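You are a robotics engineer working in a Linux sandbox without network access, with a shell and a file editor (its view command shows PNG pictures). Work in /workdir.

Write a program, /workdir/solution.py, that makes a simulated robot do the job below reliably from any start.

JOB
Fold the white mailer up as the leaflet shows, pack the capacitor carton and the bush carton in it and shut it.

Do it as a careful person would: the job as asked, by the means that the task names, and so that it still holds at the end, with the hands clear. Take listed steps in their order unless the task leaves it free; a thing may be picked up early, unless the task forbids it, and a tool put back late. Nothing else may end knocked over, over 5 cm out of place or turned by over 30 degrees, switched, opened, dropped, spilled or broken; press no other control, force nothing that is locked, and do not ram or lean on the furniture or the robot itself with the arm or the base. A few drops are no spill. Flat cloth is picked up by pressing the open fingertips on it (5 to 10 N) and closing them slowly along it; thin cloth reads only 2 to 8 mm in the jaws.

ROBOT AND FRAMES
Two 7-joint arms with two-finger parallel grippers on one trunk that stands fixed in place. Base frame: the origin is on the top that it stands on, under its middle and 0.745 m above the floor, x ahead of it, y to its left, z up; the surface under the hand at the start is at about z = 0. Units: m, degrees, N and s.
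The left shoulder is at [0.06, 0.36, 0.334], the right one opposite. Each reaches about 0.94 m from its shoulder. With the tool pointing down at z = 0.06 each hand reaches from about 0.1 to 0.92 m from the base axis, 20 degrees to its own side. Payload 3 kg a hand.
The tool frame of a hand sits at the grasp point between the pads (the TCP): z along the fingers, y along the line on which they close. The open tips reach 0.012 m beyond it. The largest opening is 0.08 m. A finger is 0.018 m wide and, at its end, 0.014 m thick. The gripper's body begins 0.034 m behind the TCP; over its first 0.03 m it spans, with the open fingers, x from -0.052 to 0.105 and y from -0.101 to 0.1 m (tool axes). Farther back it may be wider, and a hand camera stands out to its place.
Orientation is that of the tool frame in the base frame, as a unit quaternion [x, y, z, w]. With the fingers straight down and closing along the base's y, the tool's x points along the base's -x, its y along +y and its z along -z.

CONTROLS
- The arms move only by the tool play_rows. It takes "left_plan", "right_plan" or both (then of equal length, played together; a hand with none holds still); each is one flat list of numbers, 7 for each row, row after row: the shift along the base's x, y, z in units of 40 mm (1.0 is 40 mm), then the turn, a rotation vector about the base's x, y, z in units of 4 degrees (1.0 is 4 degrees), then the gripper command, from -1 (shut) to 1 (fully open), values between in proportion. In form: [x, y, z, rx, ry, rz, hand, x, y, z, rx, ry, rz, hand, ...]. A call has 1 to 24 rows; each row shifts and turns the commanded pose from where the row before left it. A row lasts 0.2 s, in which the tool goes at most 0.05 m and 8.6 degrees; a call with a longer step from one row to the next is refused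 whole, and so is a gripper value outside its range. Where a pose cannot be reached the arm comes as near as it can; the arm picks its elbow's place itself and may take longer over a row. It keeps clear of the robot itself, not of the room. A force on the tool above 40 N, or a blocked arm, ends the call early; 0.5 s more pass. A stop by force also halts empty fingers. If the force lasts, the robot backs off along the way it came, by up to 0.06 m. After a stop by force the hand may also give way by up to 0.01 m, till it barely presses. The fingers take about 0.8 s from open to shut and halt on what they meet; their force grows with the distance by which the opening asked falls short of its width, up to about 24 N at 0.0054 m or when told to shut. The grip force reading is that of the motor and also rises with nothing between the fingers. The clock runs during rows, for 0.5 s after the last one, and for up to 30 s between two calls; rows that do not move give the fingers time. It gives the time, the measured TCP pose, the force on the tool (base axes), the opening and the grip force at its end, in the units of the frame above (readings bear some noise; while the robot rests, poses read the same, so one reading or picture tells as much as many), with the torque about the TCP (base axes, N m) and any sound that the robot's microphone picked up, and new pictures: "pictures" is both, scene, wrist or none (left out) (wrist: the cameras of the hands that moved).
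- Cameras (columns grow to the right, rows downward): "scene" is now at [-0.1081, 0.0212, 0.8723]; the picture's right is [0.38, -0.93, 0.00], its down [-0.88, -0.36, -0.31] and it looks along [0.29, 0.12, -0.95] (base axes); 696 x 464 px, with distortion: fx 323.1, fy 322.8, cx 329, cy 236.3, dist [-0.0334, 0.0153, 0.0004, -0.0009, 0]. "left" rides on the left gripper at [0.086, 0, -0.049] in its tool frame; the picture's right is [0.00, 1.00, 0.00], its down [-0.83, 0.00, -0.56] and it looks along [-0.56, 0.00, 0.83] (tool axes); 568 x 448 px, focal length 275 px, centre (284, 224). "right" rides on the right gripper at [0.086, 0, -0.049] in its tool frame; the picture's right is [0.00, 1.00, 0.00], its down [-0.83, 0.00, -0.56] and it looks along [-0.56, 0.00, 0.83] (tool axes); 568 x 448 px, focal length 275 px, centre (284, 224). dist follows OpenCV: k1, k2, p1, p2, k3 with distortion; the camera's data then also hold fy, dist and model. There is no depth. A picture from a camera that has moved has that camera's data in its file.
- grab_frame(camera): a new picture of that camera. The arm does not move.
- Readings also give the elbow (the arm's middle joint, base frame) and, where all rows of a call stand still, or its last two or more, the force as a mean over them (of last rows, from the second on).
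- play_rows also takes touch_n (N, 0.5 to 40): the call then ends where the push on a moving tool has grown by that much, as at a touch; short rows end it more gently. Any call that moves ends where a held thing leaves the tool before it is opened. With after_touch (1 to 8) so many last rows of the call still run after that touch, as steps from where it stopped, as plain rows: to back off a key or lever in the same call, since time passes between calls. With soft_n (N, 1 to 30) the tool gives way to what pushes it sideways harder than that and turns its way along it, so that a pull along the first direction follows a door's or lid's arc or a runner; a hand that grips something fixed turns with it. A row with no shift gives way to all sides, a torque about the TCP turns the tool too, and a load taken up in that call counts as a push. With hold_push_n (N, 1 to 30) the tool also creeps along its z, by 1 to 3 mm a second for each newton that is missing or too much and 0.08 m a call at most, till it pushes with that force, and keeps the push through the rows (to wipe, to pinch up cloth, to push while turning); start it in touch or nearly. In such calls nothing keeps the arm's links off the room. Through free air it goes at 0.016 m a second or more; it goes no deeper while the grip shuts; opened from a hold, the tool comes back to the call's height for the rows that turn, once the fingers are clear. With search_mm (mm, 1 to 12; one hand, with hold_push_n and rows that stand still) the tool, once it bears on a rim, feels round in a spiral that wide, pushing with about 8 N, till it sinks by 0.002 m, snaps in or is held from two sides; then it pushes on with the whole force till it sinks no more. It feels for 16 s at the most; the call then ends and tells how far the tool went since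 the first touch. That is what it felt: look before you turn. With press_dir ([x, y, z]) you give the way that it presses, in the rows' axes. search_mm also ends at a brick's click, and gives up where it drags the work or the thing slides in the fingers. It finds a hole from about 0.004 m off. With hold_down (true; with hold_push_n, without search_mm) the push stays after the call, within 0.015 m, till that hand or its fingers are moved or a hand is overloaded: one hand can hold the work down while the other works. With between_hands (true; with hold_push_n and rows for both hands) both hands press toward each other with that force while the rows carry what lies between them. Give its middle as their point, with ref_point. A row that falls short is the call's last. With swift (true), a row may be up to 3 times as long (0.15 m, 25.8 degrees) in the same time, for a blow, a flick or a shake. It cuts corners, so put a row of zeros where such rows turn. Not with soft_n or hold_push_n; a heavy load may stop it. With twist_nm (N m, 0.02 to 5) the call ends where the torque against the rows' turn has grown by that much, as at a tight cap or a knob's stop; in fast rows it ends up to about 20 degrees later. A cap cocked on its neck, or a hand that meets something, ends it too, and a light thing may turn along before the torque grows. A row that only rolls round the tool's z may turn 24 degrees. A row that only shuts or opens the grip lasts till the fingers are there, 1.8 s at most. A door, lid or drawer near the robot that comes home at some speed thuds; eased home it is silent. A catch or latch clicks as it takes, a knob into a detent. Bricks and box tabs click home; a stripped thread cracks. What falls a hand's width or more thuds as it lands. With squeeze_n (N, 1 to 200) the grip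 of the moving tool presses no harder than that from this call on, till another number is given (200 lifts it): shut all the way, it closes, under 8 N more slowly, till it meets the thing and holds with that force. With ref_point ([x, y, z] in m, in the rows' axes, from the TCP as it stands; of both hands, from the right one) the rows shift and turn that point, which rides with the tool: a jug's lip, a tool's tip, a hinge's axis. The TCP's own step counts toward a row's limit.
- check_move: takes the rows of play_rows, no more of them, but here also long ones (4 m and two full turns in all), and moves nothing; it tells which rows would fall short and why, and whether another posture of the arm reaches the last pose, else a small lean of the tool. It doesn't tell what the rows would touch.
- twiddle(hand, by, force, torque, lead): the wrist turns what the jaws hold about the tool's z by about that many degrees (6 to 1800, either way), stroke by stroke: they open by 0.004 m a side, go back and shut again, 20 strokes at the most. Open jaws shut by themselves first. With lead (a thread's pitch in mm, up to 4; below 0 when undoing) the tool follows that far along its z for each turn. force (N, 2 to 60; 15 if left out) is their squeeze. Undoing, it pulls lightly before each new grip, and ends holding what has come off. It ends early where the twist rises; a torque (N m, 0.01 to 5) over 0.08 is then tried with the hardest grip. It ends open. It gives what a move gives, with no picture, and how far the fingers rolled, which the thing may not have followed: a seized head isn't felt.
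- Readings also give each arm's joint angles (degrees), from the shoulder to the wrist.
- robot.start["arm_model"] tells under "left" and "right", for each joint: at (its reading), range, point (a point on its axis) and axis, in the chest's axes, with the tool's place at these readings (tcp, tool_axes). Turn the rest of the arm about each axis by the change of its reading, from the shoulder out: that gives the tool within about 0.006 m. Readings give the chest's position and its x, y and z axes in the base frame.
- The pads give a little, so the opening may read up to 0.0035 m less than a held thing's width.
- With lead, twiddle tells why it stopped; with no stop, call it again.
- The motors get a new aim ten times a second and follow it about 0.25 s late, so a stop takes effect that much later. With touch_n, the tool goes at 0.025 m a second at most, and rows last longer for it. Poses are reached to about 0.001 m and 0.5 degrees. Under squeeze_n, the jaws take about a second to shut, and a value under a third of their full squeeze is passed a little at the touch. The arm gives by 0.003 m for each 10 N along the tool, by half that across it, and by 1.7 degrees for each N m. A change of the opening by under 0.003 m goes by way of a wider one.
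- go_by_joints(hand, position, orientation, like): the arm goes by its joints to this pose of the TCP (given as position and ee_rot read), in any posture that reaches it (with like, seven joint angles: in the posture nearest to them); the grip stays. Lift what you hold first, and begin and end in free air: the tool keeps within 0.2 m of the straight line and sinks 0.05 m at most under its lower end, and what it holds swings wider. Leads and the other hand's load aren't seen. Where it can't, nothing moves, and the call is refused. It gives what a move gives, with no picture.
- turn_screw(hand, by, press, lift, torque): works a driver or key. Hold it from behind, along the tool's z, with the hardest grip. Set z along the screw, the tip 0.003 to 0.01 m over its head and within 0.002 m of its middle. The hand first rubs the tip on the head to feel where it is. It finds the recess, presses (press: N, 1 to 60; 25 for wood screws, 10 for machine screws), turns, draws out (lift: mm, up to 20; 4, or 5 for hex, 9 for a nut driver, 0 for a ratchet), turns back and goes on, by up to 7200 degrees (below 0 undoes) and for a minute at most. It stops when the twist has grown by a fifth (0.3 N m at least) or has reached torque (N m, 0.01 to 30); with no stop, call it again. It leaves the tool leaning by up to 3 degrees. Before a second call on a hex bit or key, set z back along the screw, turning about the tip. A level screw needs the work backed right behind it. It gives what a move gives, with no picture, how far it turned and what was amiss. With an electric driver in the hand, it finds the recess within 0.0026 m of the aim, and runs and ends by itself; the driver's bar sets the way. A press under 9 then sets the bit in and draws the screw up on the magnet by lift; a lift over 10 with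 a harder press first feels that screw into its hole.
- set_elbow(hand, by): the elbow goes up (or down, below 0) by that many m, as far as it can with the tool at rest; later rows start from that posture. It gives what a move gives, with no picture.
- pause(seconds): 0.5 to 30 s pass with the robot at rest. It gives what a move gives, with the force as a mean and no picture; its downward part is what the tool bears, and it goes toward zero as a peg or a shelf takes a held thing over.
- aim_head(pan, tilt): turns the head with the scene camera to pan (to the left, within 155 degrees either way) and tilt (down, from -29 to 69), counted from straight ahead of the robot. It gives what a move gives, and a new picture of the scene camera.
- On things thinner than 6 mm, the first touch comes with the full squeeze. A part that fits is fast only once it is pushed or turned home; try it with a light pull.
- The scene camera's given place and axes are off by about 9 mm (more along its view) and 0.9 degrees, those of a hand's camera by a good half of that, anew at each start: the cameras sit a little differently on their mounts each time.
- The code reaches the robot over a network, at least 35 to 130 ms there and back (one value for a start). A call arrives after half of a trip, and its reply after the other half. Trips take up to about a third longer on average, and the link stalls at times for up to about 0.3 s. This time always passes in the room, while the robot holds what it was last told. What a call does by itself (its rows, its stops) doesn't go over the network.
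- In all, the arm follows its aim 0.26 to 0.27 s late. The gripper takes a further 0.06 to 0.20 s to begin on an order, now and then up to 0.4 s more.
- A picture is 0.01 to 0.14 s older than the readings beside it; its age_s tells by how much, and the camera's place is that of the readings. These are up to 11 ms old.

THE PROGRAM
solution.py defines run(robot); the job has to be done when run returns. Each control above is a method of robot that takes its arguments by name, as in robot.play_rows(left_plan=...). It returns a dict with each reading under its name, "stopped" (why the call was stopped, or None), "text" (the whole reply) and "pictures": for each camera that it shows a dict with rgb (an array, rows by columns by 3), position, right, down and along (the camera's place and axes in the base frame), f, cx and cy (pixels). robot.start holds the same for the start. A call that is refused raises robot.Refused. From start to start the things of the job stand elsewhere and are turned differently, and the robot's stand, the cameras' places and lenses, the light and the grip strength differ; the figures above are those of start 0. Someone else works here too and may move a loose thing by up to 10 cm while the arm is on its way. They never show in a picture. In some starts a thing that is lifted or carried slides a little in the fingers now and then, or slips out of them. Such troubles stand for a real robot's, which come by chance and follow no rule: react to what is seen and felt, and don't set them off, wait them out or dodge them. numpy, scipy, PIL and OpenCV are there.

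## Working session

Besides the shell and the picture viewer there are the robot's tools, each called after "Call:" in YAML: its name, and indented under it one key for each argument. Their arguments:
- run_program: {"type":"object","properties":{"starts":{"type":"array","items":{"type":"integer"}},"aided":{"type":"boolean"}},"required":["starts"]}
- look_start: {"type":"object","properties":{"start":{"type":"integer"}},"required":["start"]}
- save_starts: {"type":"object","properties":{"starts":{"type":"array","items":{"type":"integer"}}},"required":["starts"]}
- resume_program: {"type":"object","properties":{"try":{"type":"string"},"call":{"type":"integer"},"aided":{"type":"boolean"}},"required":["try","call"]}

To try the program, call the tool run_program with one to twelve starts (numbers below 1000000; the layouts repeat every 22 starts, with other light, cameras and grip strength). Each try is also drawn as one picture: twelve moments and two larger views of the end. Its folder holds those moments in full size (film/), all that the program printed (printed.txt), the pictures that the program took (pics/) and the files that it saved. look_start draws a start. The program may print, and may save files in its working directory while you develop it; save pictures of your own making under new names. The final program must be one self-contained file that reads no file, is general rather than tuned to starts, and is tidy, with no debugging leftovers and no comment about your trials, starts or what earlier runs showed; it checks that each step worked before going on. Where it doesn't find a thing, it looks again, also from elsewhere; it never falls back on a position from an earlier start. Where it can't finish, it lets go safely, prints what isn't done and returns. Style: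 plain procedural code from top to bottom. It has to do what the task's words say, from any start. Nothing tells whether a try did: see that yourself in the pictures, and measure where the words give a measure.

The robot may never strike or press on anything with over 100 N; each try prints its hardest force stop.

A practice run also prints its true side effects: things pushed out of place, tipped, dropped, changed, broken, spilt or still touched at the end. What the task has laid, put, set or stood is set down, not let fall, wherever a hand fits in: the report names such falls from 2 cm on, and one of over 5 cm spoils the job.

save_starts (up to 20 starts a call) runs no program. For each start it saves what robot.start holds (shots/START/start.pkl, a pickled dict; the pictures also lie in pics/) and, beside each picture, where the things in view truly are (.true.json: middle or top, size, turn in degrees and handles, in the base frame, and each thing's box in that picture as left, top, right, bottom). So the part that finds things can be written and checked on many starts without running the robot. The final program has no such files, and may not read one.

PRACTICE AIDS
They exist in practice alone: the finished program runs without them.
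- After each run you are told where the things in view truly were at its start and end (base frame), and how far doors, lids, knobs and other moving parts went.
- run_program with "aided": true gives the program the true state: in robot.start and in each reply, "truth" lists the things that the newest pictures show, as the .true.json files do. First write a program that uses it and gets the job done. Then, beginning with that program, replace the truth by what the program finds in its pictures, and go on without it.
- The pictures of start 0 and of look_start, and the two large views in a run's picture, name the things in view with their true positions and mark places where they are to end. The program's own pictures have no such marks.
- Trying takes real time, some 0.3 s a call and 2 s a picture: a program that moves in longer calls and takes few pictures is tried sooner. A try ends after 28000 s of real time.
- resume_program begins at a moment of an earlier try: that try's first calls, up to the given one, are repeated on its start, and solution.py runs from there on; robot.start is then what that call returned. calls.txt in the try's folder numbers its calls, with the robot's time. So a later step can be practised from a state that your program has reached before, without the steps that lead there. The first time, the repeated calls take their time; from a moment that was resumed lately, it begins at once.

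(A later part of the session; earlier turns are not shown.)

```bash
cd /workdir && sed -n 900,1340p /tmp/final.py
```

```text
    """Lift a hand clear of the mailer and take it to where it watches from."""
    pose = now.aim[hand]
    go(hand, changed(leaned_out(hand, pose), z=max(pose[2], 75)), step=15)
    glide(hand, kept_out(hand, changed((2 * now.aim[hand] + WATCH[hand]) / 3, z=210)), WATCH[hand])


def front_grip(side, high, gap=0, above=0):
    """The pose in which the other hand holds the front wall while this side is worked on."""
    angle, y, height, lean = (84, -42, 45, 0) if high else (86, -66, 24, -5)
    height = above or height
    cramped = 291 + min(height, 80) / 2 - reach(HAND[-side], at(55, y, 0, side=side))
    return at(52.5 + height * cosd(angle), y, 1.5 + height * sind(angle), -90, 90 - angle,
              lean + np.clip(cramped / 4.5, 0, 20), gap, side)


def hold(side, station, high=False):
    """Have the front wall in the hand opposite this side, and the mailer at the station."""
    hand, grip = HAND[-side], partial(front_grip, side, high)
    if now.holder != (side, high):
        let_go()
        watch(hand)
        glide(hand, grip(50, 130) + np.r_[spin(now.box[2]) @ [25, 0, 0], 0, 0, 0, 0],
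              grip(50, 68), swing=-10 if high else -30)
        go(hand, grip(36 if high else 48), step=5, touch_n=12)
        clamp(hand)
        now.holder = side, high
    carry(station, hand)


def let_go():
    if now.holder:
        side, high = now.holder
        now.holder = None
        set_gap(HAND[-side], 36)
        go(HAND[-side], front_grip(side, high, 36, 72))
        glide(HAND[-side], at(70, -45, 150, -80, gap=36, side=side), WATCH[HAND[-side]])


def retreat():
    """Let go of everything and lift both hands clear, the working hand first."""
    hands = sorted(SIDE, key=lambda hand: -now.aim[hand][2])
    now.holder = None
    for hand in hands * 2:
        try:
            if hand == 'right' and now.carrying:
                now.carrying = False
                wait(1)
                if opening(hand) > 10:
                    go(hand, changed(now.aim[hand], z=9), step=5, touch_n=4)
            if now.aim[hand][2] < 215:
                set_gap(hand, min(80, opening(hand) + 20))
                rise(hand)
        except Trouble as trouble:
            print(f'While drawing back the {hand} hand: {trouble}')


# ---------------------------------------------------------------- getting ready

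WORK_PLACE = np.array([185., -112, 0])


def park():
    """Take both hands to where they hide nothing and look down on the table beside the robot."""
    glide('right', changed(now.aim['right'], z=330), PARK['right'])
    if now.aim['left'][1] < 50:
        glide('left', changed(now.aim['left'], y=-110, z=350), LOOKOUT)
    glide('left', PARK['left'])


def slot_grip(lean, side, facing, z, aside=0):
    """The pose with the edges of both fingertips in the two slots of one side."""
    pose = at(0, 81 * side + .4 + aside, z, 90 * facing, 0, -lean * facing, 41, by=(-9, 0, 0))
    return changed(pose, heading=wrap(pose[3] - 115) + 115)


def way_to_work_place():
    """Places that take the flat blank to where it is folded, without sweeping farther ahead."""
    def ahead(angle):
        return max((panel.corners @ spin(angle)[0, :2]).max() for panel in PANELS.values())

    x, y, turn = now.box
    limit = max(385, x + ahead(turn))
    way = [np.array([min(np.clip(x, 192, 212), limit - ahead(angle)), WORK_PLACE[1], angle])
           for angle in np.linspace(turn, 0, int(abs(turn) / 15) + 2)]
    across = np.linspace(now.box, way[0], int(abs(y - WORK_PLACE[1]) / 50) + 2)
    return [*across[1:-1], *way, WORK_PLACE]


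def best_slot_grip(way):
    """The grip that takes the blank the farthest along its way, and how many places that is."""
    start, best = now.box, (0, None)
    for lean, facing, side in product((35, 27), (1, -1), (1, -1)):
        grip = partial(slot_grip, lean, side, facing)
        if best[0] >= len(way) - 1 or posture('left', grip(0))[5] < -26:    # the wrist's stop
            continue
        poses = [grip(70), grip(-6)]
        held = in_box(poses[-1])
        for now.box in way:
            poses.append(at(*held))
        now.box = start
        for count in range(len(way), best[0], -1):
            part = poses[:count + 2]
            wrists = [pose[0] - 220 * tool_axes(pose)[0, 2] for pose in part]
            if max(wrists) < 425 and reachable('left', *part):
                best = count, grip
                break
    return best


def nudge_blank():
    """Turn the blank by pushing at the edge of its tuck flap, to bring its slots within reach."""
    way = np.sign(now.box[2])
    edge = partial(at, -228, -94 * way, lean_x=4)
    heading = wrap(now.box[2] - 130, 180) + 130
    check(now.box[1] > -170 and reachable('left', changed(edge(0), heading=heading)),
          'the blank is out of reach')
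    glide('left', changed(edge(60), heading=heading))
    go('left', changed(edge(7), heading=heading))
    go('left', changed(edge(1.6), heading=heading), step=1.5)
    carry(now.box - [0, 0, 40 * way], 'left', holding=False)


def slide_blank(grip, way):
    """Slide the flat blank along, held by the web between two slots, as far as that goes."""
    with suppress(Trouble):
        start = now.box
        go('left', grip(70))
        look('left', grip(70), still=True)
        now.box = start     # the view from straight above was the more exact one
        for aside in (0, 1.5, -1.5, 3, -3):
            go('left', grip(7, aside), step=20)
            go('left', grip(-.5, aside), step=1.5, rest=1)
            set_gap('left', 0, squeeze_n=200)
            if 27 < opening('left') < 36:
                go('left', raised(now.aim['left'], .8))
                for place in way:
                    carry(place, 'left')
                break
            go('left', raised(now.aim['left'], 7), step=3)
            set_gap('left', 41)
    set_gap('left', 41)


def place_blank():
    """Bring the flat blank to where it is folded."""
    before = np.zeros(3)
    for _ in range(8):
        look('left', np.r_[now.box[:2] + [80, 30], 130, 45, 0, 0, 80])
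        now.box[2] = wrap(now.box[2] - 70) + 70
        way = way_to_work_place()
        if np.all(np.abs(WORK_PLACE - now.box) < [33 if before.any() else 6, 8, 3]):
            return
        stuck, before = np.abs(now.box - before).max() < 3, now.box.copy()
        count, grip = (0, None) if stuck else best_slot_grip(way)
        if grip:
            slide_blank(grip, way[:count])
        else:
            nudge_blank()
        go('left', raised(now.aim['left'], 8), step=3)
        go('left', changed(now.aim['left'], z=80))
    raise Trouble('the blank does not come to its place')


# ---------------------------------------------------------------- front and back wall

CORNER = (-9, -FINGER, 0)   # the rear outer corner of the shut fingertips


def press_down(pose):
    """Pin the blank to the table with the right hand's fingertips."""
    go('right', changed(pose, z=9))
    go('right', changed(pose, z=-5.5), step=1.2, rest=2)
    check(force('right')[2] > 8, 'the right hand does not bear on the blank')


def pin_floor():
    """Bring the right hand down on the back of the floor."""
    watch('left')
    glide('left', PARK['left'])
    glide('right', [330, -90, 170, -180, 0, 0, 80])
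    go('right', [250, -100, 100, -180, 0, 0, 80], at(-38, 22, 50, -180, 4, gap=80))
    press_down(at(-38, 22, 0, -180, 4, gap=80))
    glide('left', WATCH['left'], [310, -10, 190, 70, 0, 0, 80])
    look_from_front(still=True)


def look_from_front(*outcomes, still=False):
    """Look with the left hand, its wrist turned away from the right one."""
    glide('left', at(135, 50, 110, 0, 0, 8, 80), swing=-24)
    look('left', now.aim['left'], *outcomes, still=still)


def lift_by_edge(hand, on_edge):
    """Press a fingertip against the cut edge of a flat panel and swing it up by friction."""
    go(hand, raised(on_edge(0, 4), 70), raised(on_edge(0, 4), 6))
    go(hand, raised(on_edge(0, 4), .2), step=1.2, rest=1)
    go(hand, raised(on_edge(0, -6), .2), step=1.2, rest=1)
    go(hand, *[raised(on_edge(angle, -6), -.3) for angle in range(5, 71, 5)])
    go(hand, on_edge(70, 15), step=5)


def raise_front():
    """Lift the front wall by its edge, then bend it far over so that it stays up."""
    def on_edge(angle, off):
        radius = 58.5 + off
        return at(52.5 + radius * cosd(angle), 50, radius * sind(angle), 0, angle / 9, 13, by=CORNER)

    def on_face(angle, off):
        return at(52.5 + 48 * cosd(angle) + off * sind(angle), 80,
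                  1.5 + 48 * sind(angle) - off * cosd(angle),
                  np.interp(angle, [45, 130], [55, 20]),
                  np.interp(angle, [45, 75, 130], [22, 32, 41]), 6, by=CORNER)

    if now.retrying:
        glide('right', ASIDE, ALOFT)
        watch('left', {'front': 0}, {'front': 30})
    if now.fold['front'] < 15:
        place_blank()
    pin_floor()
    if now.fold['front'] < 25:
        lift_by_edge('left', on_edge)
    outside = partial(at, 111, 80, heading=52, lean_x=13, lean_y=10, by=CORNER)
    glide('left', outside(60), swing=25)
    go('left', outside(24))
    go('left', on_face(45, 9.5), on_face(60, 7.5), on_face(75, 6.5), on_face(90, 5.5), step=7)
    go('left', on_face(105, 2.5), on_face(120, 2.5), on_face(130, 2.5), step=7)
    wait(25)
    go('left', on_face(105, 2.5), on_face(80, 6.5), outside(70), step=10)
    look_from_front({'front': 73})
    check(now.fold['front'] > 60, 'the front wall does not stay up')


def crease_back():
    """Pin the back wall and tip the floor up, so that the lid then stands off the table."""
    def on_wall(angle, radius, above=0):
        return at(-52.5 + radius * cosd(angle), 60, .7 + radius * sind(angle) + above, 0,
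                  np.interp(angle, [10, 47], [0, 24]), 7, by=CORNER)

    if now.aim['right'][2] > 0:
        pin_floor()
    go('right', raised(now.aim['right'], 14), step=4)
    press_down(at(-66, 20, 0, -180, 4, gap=80))
    look_from_front(still=True)
    go('left', on_wall(0, 138, 30), on_wall(0, 138, 4))
    go('left', on_wall(0, 110), step=4)
    go('left', on_wall(0, 102), step=1.2, rest=1)
    go('left', *[on_wall(angle, np.interp(angle, [20, 47], [102, 105]))
                 for angle in np.linspace(2.5, 47, 19)], rest=1)
    go('left', on_wall(35, 106), on_wall(22, 106), on_wall(18, 116), step=10)
    go('left', changed(now.aim['left'], z=80), at(95, 110, 130, 35))
    glide('left', WATCH['left'])
    # The right hand slides forward over the floor, which lays it flat, and pushes the mailer on.
    go('right', changed(now.aim['right'], z=5.5), step=3)
    go('right', at(30, 0, 5.5, -180, gap=80), step=10)
    go('right', at(42.5, 0, 5.5, -180, gap=80), step=3)
    carry([294, -106, 0], 'right', holding=False)
    go('right', at(20, 0, 5.5, -180, gap=80), at(10, -126, 14, -160, gap=80))
    settle('right', -60)
    watch('left', {'back': 6})
    check(now.fold['back'] > 2, 'the lid still lies flat')


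def wing_grip(angle, gap=0):
    """The pose that holds the lid by its left wing, with the back wall at this angle."""
    pose = at(-52.5, 114, 138.5, 90, 0, 20, gap, finger=-1, by=(0, 0, -22))
    hinge, turn = at(-52.5, 0, 1.5)[:3], rotation(spin(now.box[2]) @ [0, angle - 90, 0])
    return pose_of(hinge + turn @ (pose[:3] - hinge), turn @ tool_axes(pose), pose[3], gap)


def raise_back():
    """Swing the lid up by its wing, grip it, and bend the back wall far over with it."""
    def on_wing(angle, heading, lean_x, off, y=104, depth=16):
        radius = 151.5 - (y - 77) * .35 + off       # behind the wing's slanted edge
        return at(-52.5 - radius * cosd(angle), y, 1.5 + radius * sind(angle), heading, lean_x,
                  19, 80, finger=-1, by=(9, 0, -depth))

    if now.aim['right'][2] > 20:
        watch('left')
        if now.fold['back'] > 60:
            return
        glide('right', at(28, -124, 90, -160, gap=80), at(10, -126, 14, -160, gap=80), swing=-60)
    press_down(at(28, -124, 0, -160, -3.8, -1.4, 80))
    watch('left', {'back': 13}, still=True)
    glide('left', at(-104, 106, 150, 15, gap=80))
    glide('left', on_wing(13, 24, -2, 8, depth=-30), swing=-20)
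    go('left', on_wing(13, 24, -2, 7), step=12)
    go('left', on_wing(13, 24, -2, .5), on_wing(20, 30, -3, .7), on_wing(28, 36, -4, 1.5),
       on_wing(36, 46, -5, 2.2), on_wing(45, 60, -5, 2.5), step=10)
    go('left', on_wing(55, 72, -5, 3), on_wing(65, 78, -5, 3), on_wing(75, 84, -5, 2, 109, 18),
       on_wing(85, 88, -1, 1, 117, 20), on_wing(92, 90, 2, 0, 123, 22), step=12, rest=1)
    go('left', *[wing_grip(92, gap) for gap in range(70, -1, -10)])
    clamp('left')

    go('right', changed(now.aim['right'], z=12), step=5)
    go('right', at(26, -126, 28, -160, 5, 0, 80), at(24, -135, 70, -160, 16, 0, 80),
       at(70, -165, 100, -150, 16, 0, 80))
    glide('right', ASIDE)

    # Lifted, the floor hangs from the back wall; set down on its front edge, it folds the crease.
    carry([228, -200, -9], 'left', lift=4)
    for angle, lift in ((94, 4), (94, 70), (105, 55), (115, 35), (125, 15)):
        glide('left', raised(wing_grip(angle), lift), swing=angle - 70)
    go('left', wing_grip(135), step=12, holding=True)
    wait(25)
    go('left', wing_grip(120), wing_grip(105), raised(wing_grip(96), 4), step=15, holding=True)
    for now.box in np.linspace(now.box, SIDE_STATION[1], 4)[1:]:
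        glide('left', raised(wing_grip(96), 4), swing=25)
    go('left', wing_grip(94), step=3, holding=True)
    set_gap('left', 80)
    go('left', at(-45, 142, 120, 90, gap=80), at(10, 135, 150, 75, gap=80))
    watch('left', {'back': 75})
    check(now.fold['back'] > 60, 'the back wall does not stay up')


# ---------------------------------------------------------------- ears and side walls

SIDE_STATION = {1: [236, -96, 12], -1: [198, 32, 16]}


def fold_ears(side):
    """Bend both ears of a side far in, so that they stay nearly square."""
    hand = HAND[side]
    pad = partial(at, side=side, finger=-1)
    back = partial(at, side=side, finger=1, by=(0, FINGER, 0))
    hold(side, SIDE_STATION[side])
    go(HAND[-side], changed(now.aim[HAND[-side]], z=front_grip(side, False)[2] - 1.5))
    watch(hand)

    glide(hand, back(74, 117, 80, -7, -4, 0, 16), back(74, 117, 30, -7, -4, 0, 16))
    go(hand, back(51, 119, 27, -5, -2, 0, 40),
       *[back(x, y, 27, lean_y=(105 - y) / 10, gap=80)
         for x, y in ((28, 105), (18, 81), (22, 61), (33, 56))],
       step=8, rest=1)
    go(hand, *[back(18, y, z, gap=80) for y, z in ((65, 27), (93, 27), (118, 50), (123, 80))])

    # The outer finger reaches under the wing and fetches the back ear forward ...
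    glide(hand, pad(-50, 150, 75, 60, 10, 10, 80), pad(-82, 146, 27, 60, 12, 20, 80),
          pad(-82, 120, 27, 60, 12, 20, 80), swing=28)
    go(hand, pad(-66, 121, 27, 60, 12, 20, 80), pad(-45, 121, 27, 45, 14, 14, 80),
       pad(-27, 108, 27, 25, 14, 12, 60), pad(-21, 88, 27, 5, 12, 12, 36), step=10, rest=1)
    go(hand, pad(-17, 100, 27, 5, 12, 10, 36), pad(-14, 116, 32, 5, 12, 8, 36),
       pad(-14, 125, 64, 5, 12, 4, 36), pad(-22, 152, 64, 8, 16, 0, 6), step=15)
    # ... and the back of the inner finger pushes it on toward the back wall.
    glide(hand, back(-26, 134, 28, 8, 16, 0, 6), swing=10)
    go(hand, back(-24, 116, 28, 8, 16, 0, 12), back(-14, 100, 28, 8, 16, 0, 40),
       back(-12, 84, 28, 8, 16, 0, 70), back(-14, 66, 28, 8, 20, 0, 80),
       back(-22, 55, 28, 8, 20, 0, 80), back(-32, 49, 28, 8, 22, 0, 80), step=8, rest=1)
    go(hand, back(-22, 60, 28, 8, 20, 0, 80), back(-16, 76, 28, 8, 16, 0, 70),
       back(-14, 100, 28, 8, 14, 0, 50), back(-5, 120, 70, 8, 8, 0, 30), step=15)
    glide(hand, at(15, 120, 150, 20, gap=30, side=side))
    ears = [('front ear', side), ('back ear', side)]
    watch(hand, dict.fromkeys(ears, 80))
    check(min(now.fold[ear] for ear in ears) > 65, 'an ear does not stay in')


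def look_at_side(side, *outcomes):
    look(HAND[side], at(15, 120, 150, 20, gap=80, side=side), *outcomes)


def raise_side(side):
    """Curl the inner wall up by its edge, grip it, and pull the outer wall up with it."""
    def on_edge(angle, off):
        radius = 65.5 + off
        return at(27, 147.5 + radius * cosd(angle), radius * sind(angle), 90, 11, angle / 12,
                  side=side, by=(-9, FINGER, 0))

    def behind(y, z, gap=80):
        return at(27, y, z, 0, 1, 2, gap, side, finger=-1)

    def gripped(angle, lean, gap=0):
        return at(27, 91 - angle / 30 + 59.5 * cosd(angle) + 48 * sind(lean),
                  1.5 + 59.5 * sind(angle) + 47 * cosd(lean), 0, 0, lean, gap, side)

    hand = HAND[side]
    hold(side, SIDE_STATION[side] + np.array([2, -16, -4]) * (side > 0))
    look_at_side(side)
    if now.fold['top', side] + now.fold['inner', side] < 22:
        glide(hand, on_edge(70, 60), raised(on_edge(0, 4), 70))
        lift_by_edge(hand, on_edge)
    glide(hand, behind(205, 85), behind(219, 55), swing=-30)
    go(hand, behind(219, 16), step=10)
    go(hand, behind(204, 20), behind(188, 30, 66), behind(172, 42, 50), behind(161, 50, 38),
       *[behind(155, 51, gap) for gap in (30, 20, 10, 0)], step=6)
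    clamp(hand)
    go(hand, *[gripped(angle, max(6 - .6 * angle, -14)) for angle in range(6, 61, 6)],
       gripped(70, -12), gripped(86, -8), rest=10, holding=True)
    go(hand, gripped(70, -6), gripped(60, 0), gripped(48, 4))
    set_gap(hand, 30)
    go(hand, changed(now.aim[hand], z=130))
    set_gap(HAND[-side], 16)        # the pull has tilted the mailer in the holding hand
    clamp(HAND[-side])
    look_at_side(side, {('outer', side): 43, ('inner', side): 30})
    check(now.fold['outer', side] > 25, 'the side wall does not stay up')


def astride(side, y, z, gap=36, lean=0, x=-2, heading=0):
    """The pose with the back of the inner finger here and the other finger farther out."""
    return at(x, y, z, heading, max(0, lean - 4) / 2, lean, gap, side, finger=1, by=(0, FINGER, 0))


def press(hand, start, end):
    """Bear on a wall's top with the palm, which drags it inward on the way between two poses."""
    go(hand, changed(now.aim[hand], z=start[2]), start, rest=4)
    z = 13
    for share in (.6, .8, 1):
        go(hand, changed(start + share * (end - start), z=z), step=1.5, rest=3)
        z += max(-3, .3 * (force(hand)[2] - 26))


def finished_side(side):
    return {('outer', side): 90, ('top', side): 87, ('inner', side): 93,
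            ('front ear', side): 89, ('back ear', side): 89}


def latch(side):
    """Fold the inner wall down over the ears and press it home till its tabs click."""
    hand, push = HAND[side], partial(astride, side)
    go(hand, push(44, 36, 35), step=6, touch_n=20)
    now.clicks = 0
    go(hand, push(46, 34, 31), push(51, 32, 26), push(56, 28, 21), push(61, 25, 16),
       push(65, 22, 12), push(69, 22, 8), rest=3)
    check(opening(hand) < 24, 'the inner wall does not fold down')
    # The wall's top is flattened while the tabs are still clear of the floor. They meet the
    # slots when the wall is pinched flat, but so lightly that it can still slide.
    for gap, y in ((9, 67), (10, 67.5), (8, 67.5), (9.5, 65.5), (11, 67.5), (6.5, 68.5)):
        with suppress(Trouble):
            press(hand, push(59, 22, 26), push(53, 22, 26))
        with suppress(Trouble):
            press(hand, push(y, 22, gap, lean=1), push(y, 22, gap, lean=-2))
        if now.clicks:
            return now.fold.update(finished_side(side))
    raise Trouble('the tabs did not click')


def roll_side(side):
    """Push the outer wall upright and roll the inner wall in."""
    hand, holder, push = HAND[side], HAND[-side], partial(astride, side)
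    hold(side, SIDE_STATION[side])
    look_at_side(side)
    # The limper the inner crease, the farther out the wall stays till the outer finger fetches it.
    limp = np.interp(now.fold['top', side] + now.fold['inner', side], [28, 58], [0, 1])
```

```bash
cd /workdir && sed -n 1340,1770p /tmp/final.py; cat src/e_debug.py
```

```text
    limp = np.interp(now.fold['top', side] + now.fold['inner', side], [28, 58], [0, 1])
    stiff_way = np.array([(120, 92, 20, -3, 12, -10), (85, 102, 20, -2, 2, -7),
                          (62, 94, 20, -2, -2, -7), (50, 77, 48, 2, -2, 0), (45, 65, 58, 8, -2, 0)])
    limp_way = np.array([(125, 86, 20, -3, 12, -10), (104, 86, 20, 0, 3, 0),
                         (88, 82, 30, 4, -2, 0), (76, 74, 50, 10, -2, 0), (64, 67, 60, 16, -2, 0)])
    glide(hand, push(175, 130, 4, -6, 30, -21), push(175, 78, 4, -6, 30, -21))
    now.fold['inner', side] = 85
    go(hand, push(150, 80, 8, -5, 23, -17),
       *[push(*row) for row in stiff_way + limp * (limp_way - stiff_way)], step=8, roughly=True)
    go(hand, push(45, 62, 40, lean=6), push(44, 55, 35), step=5, touch_n=20)
    propped = now.fold['back'] < 80 and ('inner', -side) not in now.latched
    if propped:     # the foot of the robot's post stands the back wall upright, ear and all
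        go(holder, changed(now.aim[holder], lean_y=0))
        carry([175, -25, 0], holder, hand)
        settle(hand)
        carry([108, -18, 0], holder, hand)
    try:
        latch(side)
    finally:
        gap = np.clip(2.2 * opening(hand), 36, 80)
        go(hand, changed(now.aim[hand], z=max(20, now.aim[hand][2]), gap=gap), rest=3)
        go(hand, changed(now.aim[hand], z=60), push(53, 80, lean=-2, heading=-7), roughly=True)
        if propped:
            carry([175, -25, 0], holder, hand)
            carry([230, -45, 0], holder, hand)
    glide(hand, at(15, 105, 150, 20, gap=36, side=side))


def close_side(side):
    """Roll a side wall in, unless its tabs have already clicked, and see that it stays."""
    if now.fold['top', side] < 60:
        roll_side(side)
    sprung = {('outer', side): 47, ('top', side): 0, ('inner', side): 90}
    watch(HAND[side], {**finished_side(side), 'back': 83}, sprung)
    if now.fold['outer', side] < 75 or now.fold['top', side] < 60:
        now.fold.update(sprung)
        raise Trouble('the tabs did not catch')
    now.fold.update(finished_side(side))
    now.latched.update(finished_side(side))


# ---------------------------------------------------------------- cartons

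PACK_STATION = [240, -55, -50]
SPOTS = np.array([(285, -610), (200, -680), (300, -720)])       # where cartons are laid ready
LANE = np.array([(305, -480, -165), (295, -380, -175), (285, -270, -150), (265, -140, -105),
                 (255, 0, -65), (215, 100, -45)])       # x, y and heading


def between(way, start, end):
    """Those places of a way across the table that lie between two poses, in their order."""
    low, high = sorted([start[1], end[1]])
    places = [place for place in way if low + 20 < place[1] < high - 20]
    return places if start[1] < end[1] else places[::-1]


def direction(place):
    """The bearing of a place from the right shoulder."""
    return bearing(place[:2] - SHOULDER['right'])


def carton_pose(place, grip, above=0, shut=False):
    """The pose of a grip on a carton lying at this place, standing back from it by so much."""
    way = spin(grip.heading)[:2, 0]
    return np.r_[place[:2] + (grip.shift + above * sind(grip.lean)) * way, 8 + above,
                 grip.heading, grip.lean * way, 0 if shut else grip.gap]


def drawn_away(pose):
    """A pose that is farther out of the corner between the robot's post and its left arm."""
    return np.r_[pose[:2] + 2 * pose[4:6] + [max(0, 120 - pose[0] - 2 * pose[4]), 0], pose[2:]]


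def approach(place):
    """Take the right hand to where it looks at this place and can work its way down from."""
    if place[1] > 0:
        goal = [max(place[0] + 25, 200), place[1] - 35, 150, -50, 0, 0, 80]
        if now.aim['left'][0] < 400:
            glide('left', [430, 260, 330, 90, 0, 0, 80])
    else:
        goal = kept_out('right', np.r_[place[:2], 150, direction(place) - 90, 0, 0, 80], 325)
    glide('right', *between([ASIDE, [350, 65, 230, -50, 0, 0, 80]], now.aim['right'], goal), goal)


def finger_room(name, grip):
    """How far the open fingers of a grip on this carton keep from the other carton."""
    middle = carton_pose(now.cartons[name].place, grip)[:2]
    corners = grid([-9, 0, 9], np.outer([1, -1], [grip.gap / 2, grip.gap / 2 + FINGER]).ravel())
    corners = middle + corners @ spin(-grip.heading)[:2, :2]
    return min((np.abs((corners - other.place[:2]) @ spin(other.place[2])[:2, :2])
                - np.array(other.size[:2]) / 2).max(1).min()
               for key, other in now.cartons.items() if key != name)


def carton_grips(name):
    """Ways to take a carton, with the plainest first."""
    carton, grips = now.cartons[name], []
    for quarter, skew, lean, share in product(range(4), (0, -9, 9), (0, 12, -15, 22, 30, -30),
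                                              (0, -.3, .3)):
        turn = wrap(carton.place[2] + 90 * quarter - now.aim['right'][3])
        grip = SimpleNamespace(heading=now.aim['right'][3] + turn + skew, lean=lean,
                               width=carton.size[1 - quarter % 2],
                               shift=share * carton.size[quarter % 2])
        grip.gap = min(80, grip.width + 24)
        crowding = max(0, 4 - finger_room(name, grip))
        grip.gap = max(grip.width + 10, grip.gap - 2 * crowding)
        cramped = np.linalg.norm(lean_lacking('right', carton_pose(carton.place, grip)))
        grip.cost = (8 * (quarter % 2) + abs(turn) / 30 + abs(lean) + 3 * abs(skew) + 50 * abs(share)
                     + crowding + 100 * (finger_room(name, grip) < 1) + 10 * max(0, cramped - 7))
        if share * lean >= 0:
            grips.append(grip)
    return sorted(grips, key=lambda grip: grip.cost)


def choose_grip(name):
    """Look at a carton from close by and find a grip on it that the right arm can reach."""
    find_carton(name)
    for grip in carton_grips(name):
        pose = partial(carton_pose, now.cartons[name].place, grip)
        if reachable('right', pose(60), pose(-4), pose(26), drawn_away(pose(26))):
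            return grip
    raise Trouble(f'the {name} is out of reach')


def pick_up(name, grip):
    place, height = now.cartons[name].place, now.cartons[name].size[2]
    pose = partial(carton_pose, place, grip)
    go('right', pose(60))
    if grip.lean == 0 and not now.retrying:
        check(spot_carton(name, 'right') and np.hypot(*(now.cartons[name].place - place)[:2]) < 12,
              f'the {name} is not seen where it was')
    go('right', pose(height + 2))
    go('right', pose(0), step=5, touch_n=8)
    set_gap('right', 0, squeeze_n=14)
    check(abs(opening('right') - grip.width) < 5, f'the {name} is not in the jaws')
    now.carrying = True
    go('right', pose(26, shut=True), drawn_away(pose(26, shut=True)), step=15, holding=True,
       roughly=True)


def ferry(goal):
    """Carry the held carton to a pose, low over the table and well inside its edge."""
    height = 34 + .4 * np.hypot(*now.aim['right'][4:6])
    glide('right', *[leaned_out('right', np.r_[x, y, height, heading, 0, 0, 0])
                     for x, y, heading in between(LANE, now.aim['right'], goal)], goal)
    check(opening('right') > 10, 'the carton has slipped out of the fingers')


def set_aside(name, grip):
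    """Set the held carton down on a free spot where it is out of the way and easy to take."""
    other, = [carton.place[:2] for key, carton in now.cartons.items() if key != name]
    spot = max(SPOTS, key=lambda spot: min(95, np.linalg.norm(spot - other)))
    grip.heading = direction(spot) - 90 + grip.lean
    pose = carton_pose(spot, grip, shut=True)
    ferry(raised(pose, 28))
    go('right', raised(pose, 6), step=15, holding=True)
    go('right', raised(pose, 1), step=2)
    now.carrying = False
    grip.gap = min(80, grip.width + 20)
    set_gap('right', grip.gap)
    go('right', carton_pose(spot, grip, 70), roughly=True)
    now.cartons[name].place[:2] = spot


def ready_carton(name):
    """Have a carton lie clear of the mailer where an upright hand can take it by its width."""
    for _ in range(TRIES):
        grip = choose_grip(name)
        carton = now.cartons[name]
        in_the_way = not now.latched and carton.place[1] > -450
        if grip.lean == grip.shift == 0 and grip.width == carton.size[1] and not in_the_way:
            return grip
        pick_up(name, grip)
        set_aside(name, grip)
    raise Trouble(f'the {name} cannot be laid ready')


def clear_table():
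    """Move the cartons that lie in the way, or that the standing lid would put out of reach."""
    names = [name for name in CARTONS if now.cartons[name].place[1] > -450]
    for name in sorted(names, key=lambda name: -now.cartons[name].place[0]):
        ready_carton(name)
    glide('right', ALOFT)
    glide('left', PARK['left'])


def packed(name):
    """Whether a carton was last seen lying inside the mailer."""
    carton = now.cartons[name]
    x, y = spin(-now.box[2])[:2, :2] @ (carton.place[:2] - now.box[:2])
    return abs(x) < 40 and abs(y) < 66 and carton.size[2] < 50


def pack(name):
    """Set a carton down on the mailer's floor, beside the other one."""
    def lower(x, y, z, gap=0):
        pose = at(x, y, z, gap=gap)
        hop('right', pose, posture_with_roll('right', pose, -55))
        check(gap or opening('right') > 10, f'the {name} has slipped out of the fingers')

    if now.holder or np.any(np.abs(now.box - PACK_STATION) > [20, 20, 12]):
        glide('right', ASIDE)
        if now.holder:
            carry([215, -45, 5], 'left')
        hold(-1, PACK_STATION, high=True)
        let_go()
    if now.aim['left'][2] < 300:
        glide('left', PARK['left'])
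    watch('right')
    if spot_carton(name, 'right') and packed(name):
        return
    pick_up(name, ready_carton(name))
    ferry(at(112, 0, 80))
    beside = [in_box(np.r_[now.cartons[other].place, 0, 0, 0, 0])[1]
              for other in CARTONS if other != name and packed(other)]
    y = -27 * np.sign(beside[0]) if beside else -27
    for x, z in ((20, 85), (6, 75), (6, 45), (6, 18)):
        lower(x, y, z)
    gap, now.carrying = opening('right') + 10, False
    set_gap('right', gap, squeeze_n=200)
    for x, z in ((6, 45), (6, 75), (30, 110)):
        lower(x, y, z, gap)
    now.cartons[name].place = np.r_[at(6, y, 0)[:2], now.box[2]]
    set_gap('right', 80)
    check(spot_carton(name, 'right') and packed(name), f'the {name} does not lie in the mailer')


# ---------------------------------------------------------------- the lid

def fold_wing(side):
    """Bend a wing of the lid flat against the lid, so that it stays turned in."""
    hand = HAND[side]
    outer, inner = partial(at, side=side, finger=-1), partial(at, side=side, finger=1)
    if not now.holder:
        glide('right', ASIDE)
    hold(side, [225 - 3 * side, -32 - 50 * side, 0], high=True)
    watch(hand)
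    glide(hand, at(0, 150, 190, 70, 10, 0, 80, side), outer(-84, 118, 160, 85, 14, 0, 80),
          outer(-88, 118, 118, 85, 14, 0, 80))
    go(hand, outer(-52, 116, 118, 88, 16, 3, 80), outer(-36, 108, 118, 82, 20, 5, 80),
       outer(-26, 96, 118, 72, 22, 8, 60), outer(-22, 85, 118, 62, 22, 10, 50), step=10, rest=1)
    go(hand, outer(-22, 108, 118, 55, 26, 8, 50), outer(0, 126, 130, 30, 28, 6, 50),
       outer(0, 138, 130, 5, 28, 1, 0), rest=3)
    go(hand, inner(-46, 140, 112, 0, 32, 2, 0))
    go(hand, inner(-44, 118, 112, 0, 33, 8, 0), inner(-30, 90, 112, -5, 33, 10, 30),
       inner(-32, 70, 112, -5, 33, 13, 60), inner(-42, 54, 112, -5, 33, 15, 80),
       inner(-52, 48, 112, -5, 33, 15, 80), step=8, rest=1)
    wait(3)
    go(hand, inner(-38, 56, 112, -5, 33, 15, 80), inner(-24, 80, 112, -5, 30, 9, 80),
       inner(-14, 100, 112, 0, 23, 4, 80), at(25, 122, 150, 10, 10, 0, 80, side), step=10)
    watch(hand, {('wing', side): 99})
    carry([235, -30, 0], HAND[-side])
    check(now.fold['wing', side] > 85, 'the wing does not stay in')


def fold_tuck():
    """Grip the tuck flap and bend it forward, then push its edge down farther."""
    def gripped(angle, x, gap=0, length=18):
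        return at(x + length * sind(angle), 40, 160.5 + length * cosd(angle), 90 + angle / 11,
                  angle, 10, gap)

    def on_edge(angle, ahead, above):
        lid = np.interp(angle, [22, 36, 100], [-6, 3, 7])     # leaning back, it would tip the mailer
        return at(-58.7 + 101 * sind(lid) + 50.5 * sind(lid + angle) + ahead, 40,
                  60.2 + 101 * cosd(lid) + 50.5 * cosd(lid + angle) + above, 90,
                  np.interp(angle, [65, 100], [0, 23]), 0, 80, by=(0, 42, -46))

    hold(1, [242, -38, -13], high=True)
    watch('left')
    if now.fold['tuck'] < 15:
        glide('left', gripped(0, -68, 80, 70))
        go('left', gripped(0, -68, 80), step=12)
        go('left', gripped(-3, -64, 20), gripped(-3, -60))
        clamp('left')
        go('left', gripped(20, -62), gripped(45, -66), turn=4, rest=1)
        go('left', gripped(18, -60))
        set_gap('left', 80)
        go('left', gripped(0, -55, 80, 70))
        now.fold['tuck'] = 20
        glide('left', WATCH['left'])
    let_go()
    watch('left')
    glide('left', on_edge(22, 15, 70))
    go('left', on_edge(22, 3, 8), step=15)
    go('left', *[on_edge(angle, 1, 0) for angle in np.linspace(25, 100, 12)], step=6, rest=1)
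    wait(25)
    go('left', on_edge(70, 20, 5), on_edge(45, 25, 85))
    now.fold['lid'] = 8
    watch('left', {'tuck': 58})
    check(now.fold['tuck'] > 30, 'the tuck flap does not stay bent')


def rear(x, z, lean_x=18, lean_y=0):
    """The pose with the rear edge of one fingertip here, in the mailer's middle plane."""
    return at(x, 0, z, -45, lean_x, lean_y, 80, finger=-1, by=(-9, 0, 0))


def look_at_lid(*outcomes):
    look('right', at(120, -70, 160, -35, gap=80), *outcomes)


def draw_near():
    """Slide the mailer toward the post by its right wall, which the bent tuck flap leaves free."""
    grip = partial(at, 38, -85, lean_x=25, gap=40)
    glide('left', PARK['left'])
    look_at_lid()
    glide('right', grip(110))
    go('right', grip(70), grip(45), step=5, touch_n=12)
    set_gap('right', 0, squeeze_n=12)
    check(6 < opening('right') < 14, 'the right hand did not get hold of the wall')
    carry([170, 0, 0], 'right')
    set_gap('right', 40, squeeze_n=200)
    go('right', grip(110))


def crease_lid():
    """Pull the lid forward by its top edge, so that it stays leaning over the mailer."""
    def on_lid(angle, radius, lean=20):
        return rear(-65 + radius * sind(angle), 64 + radius * cosd(angle), lean)

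    look_at_lid()
    if now.fold['lid'] < 22:
        glide('right', rear(60, 215, 15))
        go('right', rear(-68, 215, 15))
        go('right', rear(-64, 176, 15), on_lid(10, 104, 15), on_lid(30, 106), step=7, rest=1)
        go('right', on_lid(50, 109), on_lid(72, 112, 22), step=7)
        go('right', on_lid(50, 118), on_lid(35, 130), rear(30, 185), step=10)
        look_at_lid({'lid': 34})
    check(now.fold['lid'] > 20, 'the lid does not stay forward')


def shut():
    """Back the mailer against the post's foot, steer the tuck flap in and press the lid down."""
    def on_tuck(lid, tuck, along=30):
        slope = lid + tuck
        return rear(-52.5 + 101 * sind(lid) + along * sind(slope) - 1.5 * cosd(slope),
                    60.5 + 101 * cosd(lid) + along * cosd(slope) + 1.5 * sind(slope))

    def flat(x, z, lean_x=12, lean_y=-15):
        return at(x, -55, z, -45, lean_x, lean_y, 80, finger=1, by=(9, 0, 0))

    look_at_lid()
    lid, tuck = now.fold['lid'], now.fold['tuck']
    touch, pressed = on_tuck(lid - 1, tuck, 41), max(52, lid + 6)
    glide('right', changed(touch, z=185))
    go('right', raised(touch, 10), step=12)
    go('right', touch, on_tuck(pressed, 80, 41), step=5, rest=1)
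    ahead = spin(now.box[2])[:, 0]
    carry(now.box + ahead * (99 - ahead @ now.box), 'right', holding=False)
    now.box += 4 * ahead        # the foot has stopped the mailer before the finger
    go('right', on_tuck(pressed, 94, 34), on_tuck(54, 110), step=4, rest=1)
    go('right', on_tuck(60, 114), rear(43, 70, 20, -4), step=4, rest=1)
    go('right', flat(5, 72, 16, -12), flat(15, 68), flat(28, 61), step=3, turn=2)
    wait(20)
    go('right', flat(28, 100), at(120, -40, 150, -45, 10, gap=80))
    look_at_lid({'lid': 90, 'tuck': 88}, {'lid': 52, 'tuck': 55})
    check(now.fold['lid'] > 74, 'the lid does not stay shut')


# ---------------------------------------------------------------- the job

def begin(robot):
    now.robot, now.arms = robot, robot.start['arm_model']
    now.reading = robot.pause(seconds=.5)
    now.aim = {}
    for hand, side in SIDE.items():
        joints = now.reading[hand + '_joint angles']
        now.aim[hand] = measured(hand, side * (180 - joints[0] - joints[2] + joints[4] + joints[6]))
    now.box = np.zeros(3)
    now.fold = dict.fromkeys(PANELS, 0.)
    now.mounts = {camera: np.zeros(6) for camera in ('scene', *SIDE)}
    now.gains = {camera: colour_gains(camera, robot.start['pictures'][camera]['rgb'])
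                 for camera in now.mounts}
    now.cartons, now.latched, now.calibrated = {}, set(), set()
    now.holder, now.carrying, now.retrying, now.clicks = None, False, False, 0


def survey():
    park()
    find_mailer()
    for name in CARTONS:
        search_carton(name)


STEPS = [
    ('finding the things', survey),
    ('clearing the table', clear_table),
    ('measuring the left camera', calibrate, 'left'),
    ('placing the blank', place_blank),
    ('measuring the right camera', calibrate, 'right'),
    ('raising the front wall', raise_front),
    ('creasing the back wall', crease_back),
    ('raising the back wall', raise_back),
    ('folding the left ears', fold_ears, 1),
    ('raising the left wall', raise_side, 1),
    ('rolling the left wall in', close_side, 1),
    ('folding the right ears', fold_ears, -1),
    ('raising the right wall', raise_side, -1),
    ('rolling the right wall in', close_side, -1),
    *[(f'packing the {name}', pack, name) for name in CARTONS],
    ('folding the right wing', fold_wing, -1),
    ('folding the left wing', fold_wing, 1),
    ('folding the tuck flap', fold_tuck),
    ('drawing the mailer near', draw_near),
    ('creasing the lid', crease_lid),
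    ('shutting the lid', shut),
]


def run(robot):
    begin(robot)
    for number, (title, step, *arguments) in enumerate(STEPS):
        for now.retrying in range(TRIES):
            try:
                step(*arguments)
                break
            except Trouble as trouble:
                print(f'While {title}: {trouble}')
                retreat()
        else:
            print('Not done: ' + ', '.join(step[0] for step in STEPS[number:]))
            return
    print('The mailer is folded, packed and shut.')


import pickle
np.set_printoptions(precision=1, suppress=True, linewidth=220)
D = SimpleNamespace(T={}, seen=set(), n=0, calls=0, log=[], step='', stop=99, troubles=0, limit=1, save=True)
class Halt(BaseException): pass
TN = {'front': 'front wall', 'back': 'back wall', 'lid': 'lid', 'tuck': 'tuck flap'}
for _s, _n in ((1, 'right '), (-1, 'left ')):
    TN.update({(k, _s): _n + v for k, v in (('front ear', 'front ear'), ('back ear', 'back ear'), ('outer', 'outer wall'), ('top', 'wall top'), ('inner', 'inner wall'), ('wing', 'lid wing'))})
def short(k): return {'front': 'F', 'back': 'B'}.get(k, k) if isinstance(k, str) else ''.join(w[0] for w in k[0].split()) + '+-'[k[1] < 0]
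_print = print
def print(*a):
    open('log.txt', 'a').write(' '.join(map(str, a)) + '\n')
    if str(a[0]).startswith(('While', 'Not done', 'The mailer')): _print(' '.join(map(str, a))[:160])
def take_truth(r):
    D.seen = set()
    for t in r.get('truth', []):
        n = t['name'].replace('white mailer ', ''); o = D.T.get(n, t); D.T[n] = t; D.seen.add(n)
        if 'now' not in t and 'centre' in t and n != 'white mailer' and 'carton' not in n and np.linalg.norm(np.subtract(o['centre'], t['centre'])) > .003: print('   MOVED', n, o['centre'], t['centre'])
def true_box():
    t = D.T['white mailer']; return np.array([t['centre'][0]*1000, t['centre'][1]*1000, wrap(t['yaw']-90)])
def true_folds(): return {k: D.T[n]['now'] for k, n in TN.items() if n in D.seen}
def save_view(r, camera, tag):
    D.n += 1
    if 'pictures' in r and D.save:
        p = dict(r['pictures'][camera]); p['rgb'] = cv2.imencode('.png', p['rgb'])[1]
        pickle.dump(dict(pic=p, camera=camera, tag=tag, step=D.step, truth=dict(D.T), seen=D.seen, aim={h: measured(h) for h in SIDE}, box=now.box, fold=dict(now.fold), reading={k: v for k, v in now.reading.items() if k not in ('pictures', 'truth')}, mounts=now.mounts, cartons=now.cartons, holder=now.holder, latched=set(now.latched), retrying=now.retrying), open(f'v{D.n:03d}.pkl', 'wb'))
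def debug_view(r, camera):
    take_truth(r); f = __import__('sys')._getframe(2); save_view(r, camera, (f.f_locals.get('outcomes') or [None])[0] or f.f_locals.get('name'))
def debug_fit(view, best, worked_on):
    if 'white mailer' not in D.T: return print(f'  v{D.n}{view.camera[0]} m{best.share:.2f}/{best.evidence:.0f}', best.state[:3], *[f'{short(k)}={a:.0f}' for k, a in zip(NAMES, best.state[3:]) if k in worked_on])
    e = best.state[:3] - true_box(); e[2] = wrap(e[2]); f = true_folds(); p = np.abs(wrap(now.box - true_box())).max()
    print(f'  v{D.n}{view.camera[0]} m{best.share:.2f}/{best.evidence:.0f} e{e} p{p:.0f}'.replace('  ', ' '), *[f'{short(k)}={a:.0f}/{f.get(k, -1):.0f}' for k, a in zip(NAMES, best.state[3:]) if k in worked_on or abs(a - f.get(k, a)) > 8], *[f"tilt{D.T['white mailer']['tilt']}"] * (D.T['white mailer']['tilt'] > 1))
def debug_carton(name, view, size, score, place):
    t = D.T.get(name); e = None
    if t and place is not None: e = place - [t['centre'][0]*1000, t['centre'][1]*1000, t['yaw']]; e[2] = wrap(e[2], 180); e = np.round(e)
    print(f' v{D.n} {name[:4]} {score:.2f} h{size[2]}', None if place is None else np.round(place), 'e', e)
def debug_reply(r):
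    take_truth(r); open('texts.txt', 'a').write(r['text'] + '\n====\n')
    odd = [l[:170] for l in r['text'].split('\n') if any(w in l for w in ('short', 'sound', 'leant', 'heard', 'stopped'))]
    if odd: print('   !!', odd)
def show(h, tag=''):
    m = measured(h); t = D.T.get('white mailer'); I = lambda v: ','.join(f'{x:.0f}' for x in v); f = true_folds()
    last = D.__dict__.setdefault('last', {}); ch = {k: v for k, v in f.items() if abs(v - last.get(k, 0)) > 1.5}; last.update(ch)
    print(' ', tag, h[0], I(in_box(m)[:3]), 'F', I(force(h)), f'w{m[6]:.0f}', ' '.join(f'{short(k)}={v:.0f}' for k, v in ch.items()), f"@{I(true_box())} t{t.get('tilt')}" if t else '', 'J', I(now.reading[h + '_joint angles']), now.robot.contacts() if hasattr(type(now.robot), 'contacts') else '')
def debug_step(n, title):
    if hasattr(type(now.robot), 'contacts'): print('   ', now.robot.contacts())
    n += D.first; D.step = title; print(n, title, 't', now.reading.get('time_s'), 'box', now.box)
    pickle.dump(({k: v for k, v in now.__dict__.items() if k not in ('robot', 'reading')}, now.reading.get('time_s')), open(f's{n:02d}.pkl', 'wb'))
    if n >= D.stop: raise Halt
def debug_trouble():
    for h in SIDE: show(h, 'TROUBLE')
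    D.troubles += 1
    if D.troubles >= D.limit: raise Halt
D.first = 0; D.state = None
_run, _begin = run, begin
def begin(robot):
    take_truth(robot.start)
    if not D.state: return _begin(robot)
    now.robot = robot; now.reading = robot.pause(seconds=.5); now.__dict__.update(pickle.loads(D.state)[0])
def run(robot):
    del STEPS[:D.first]
    try: _run(robot)
    except Halt: pass
```

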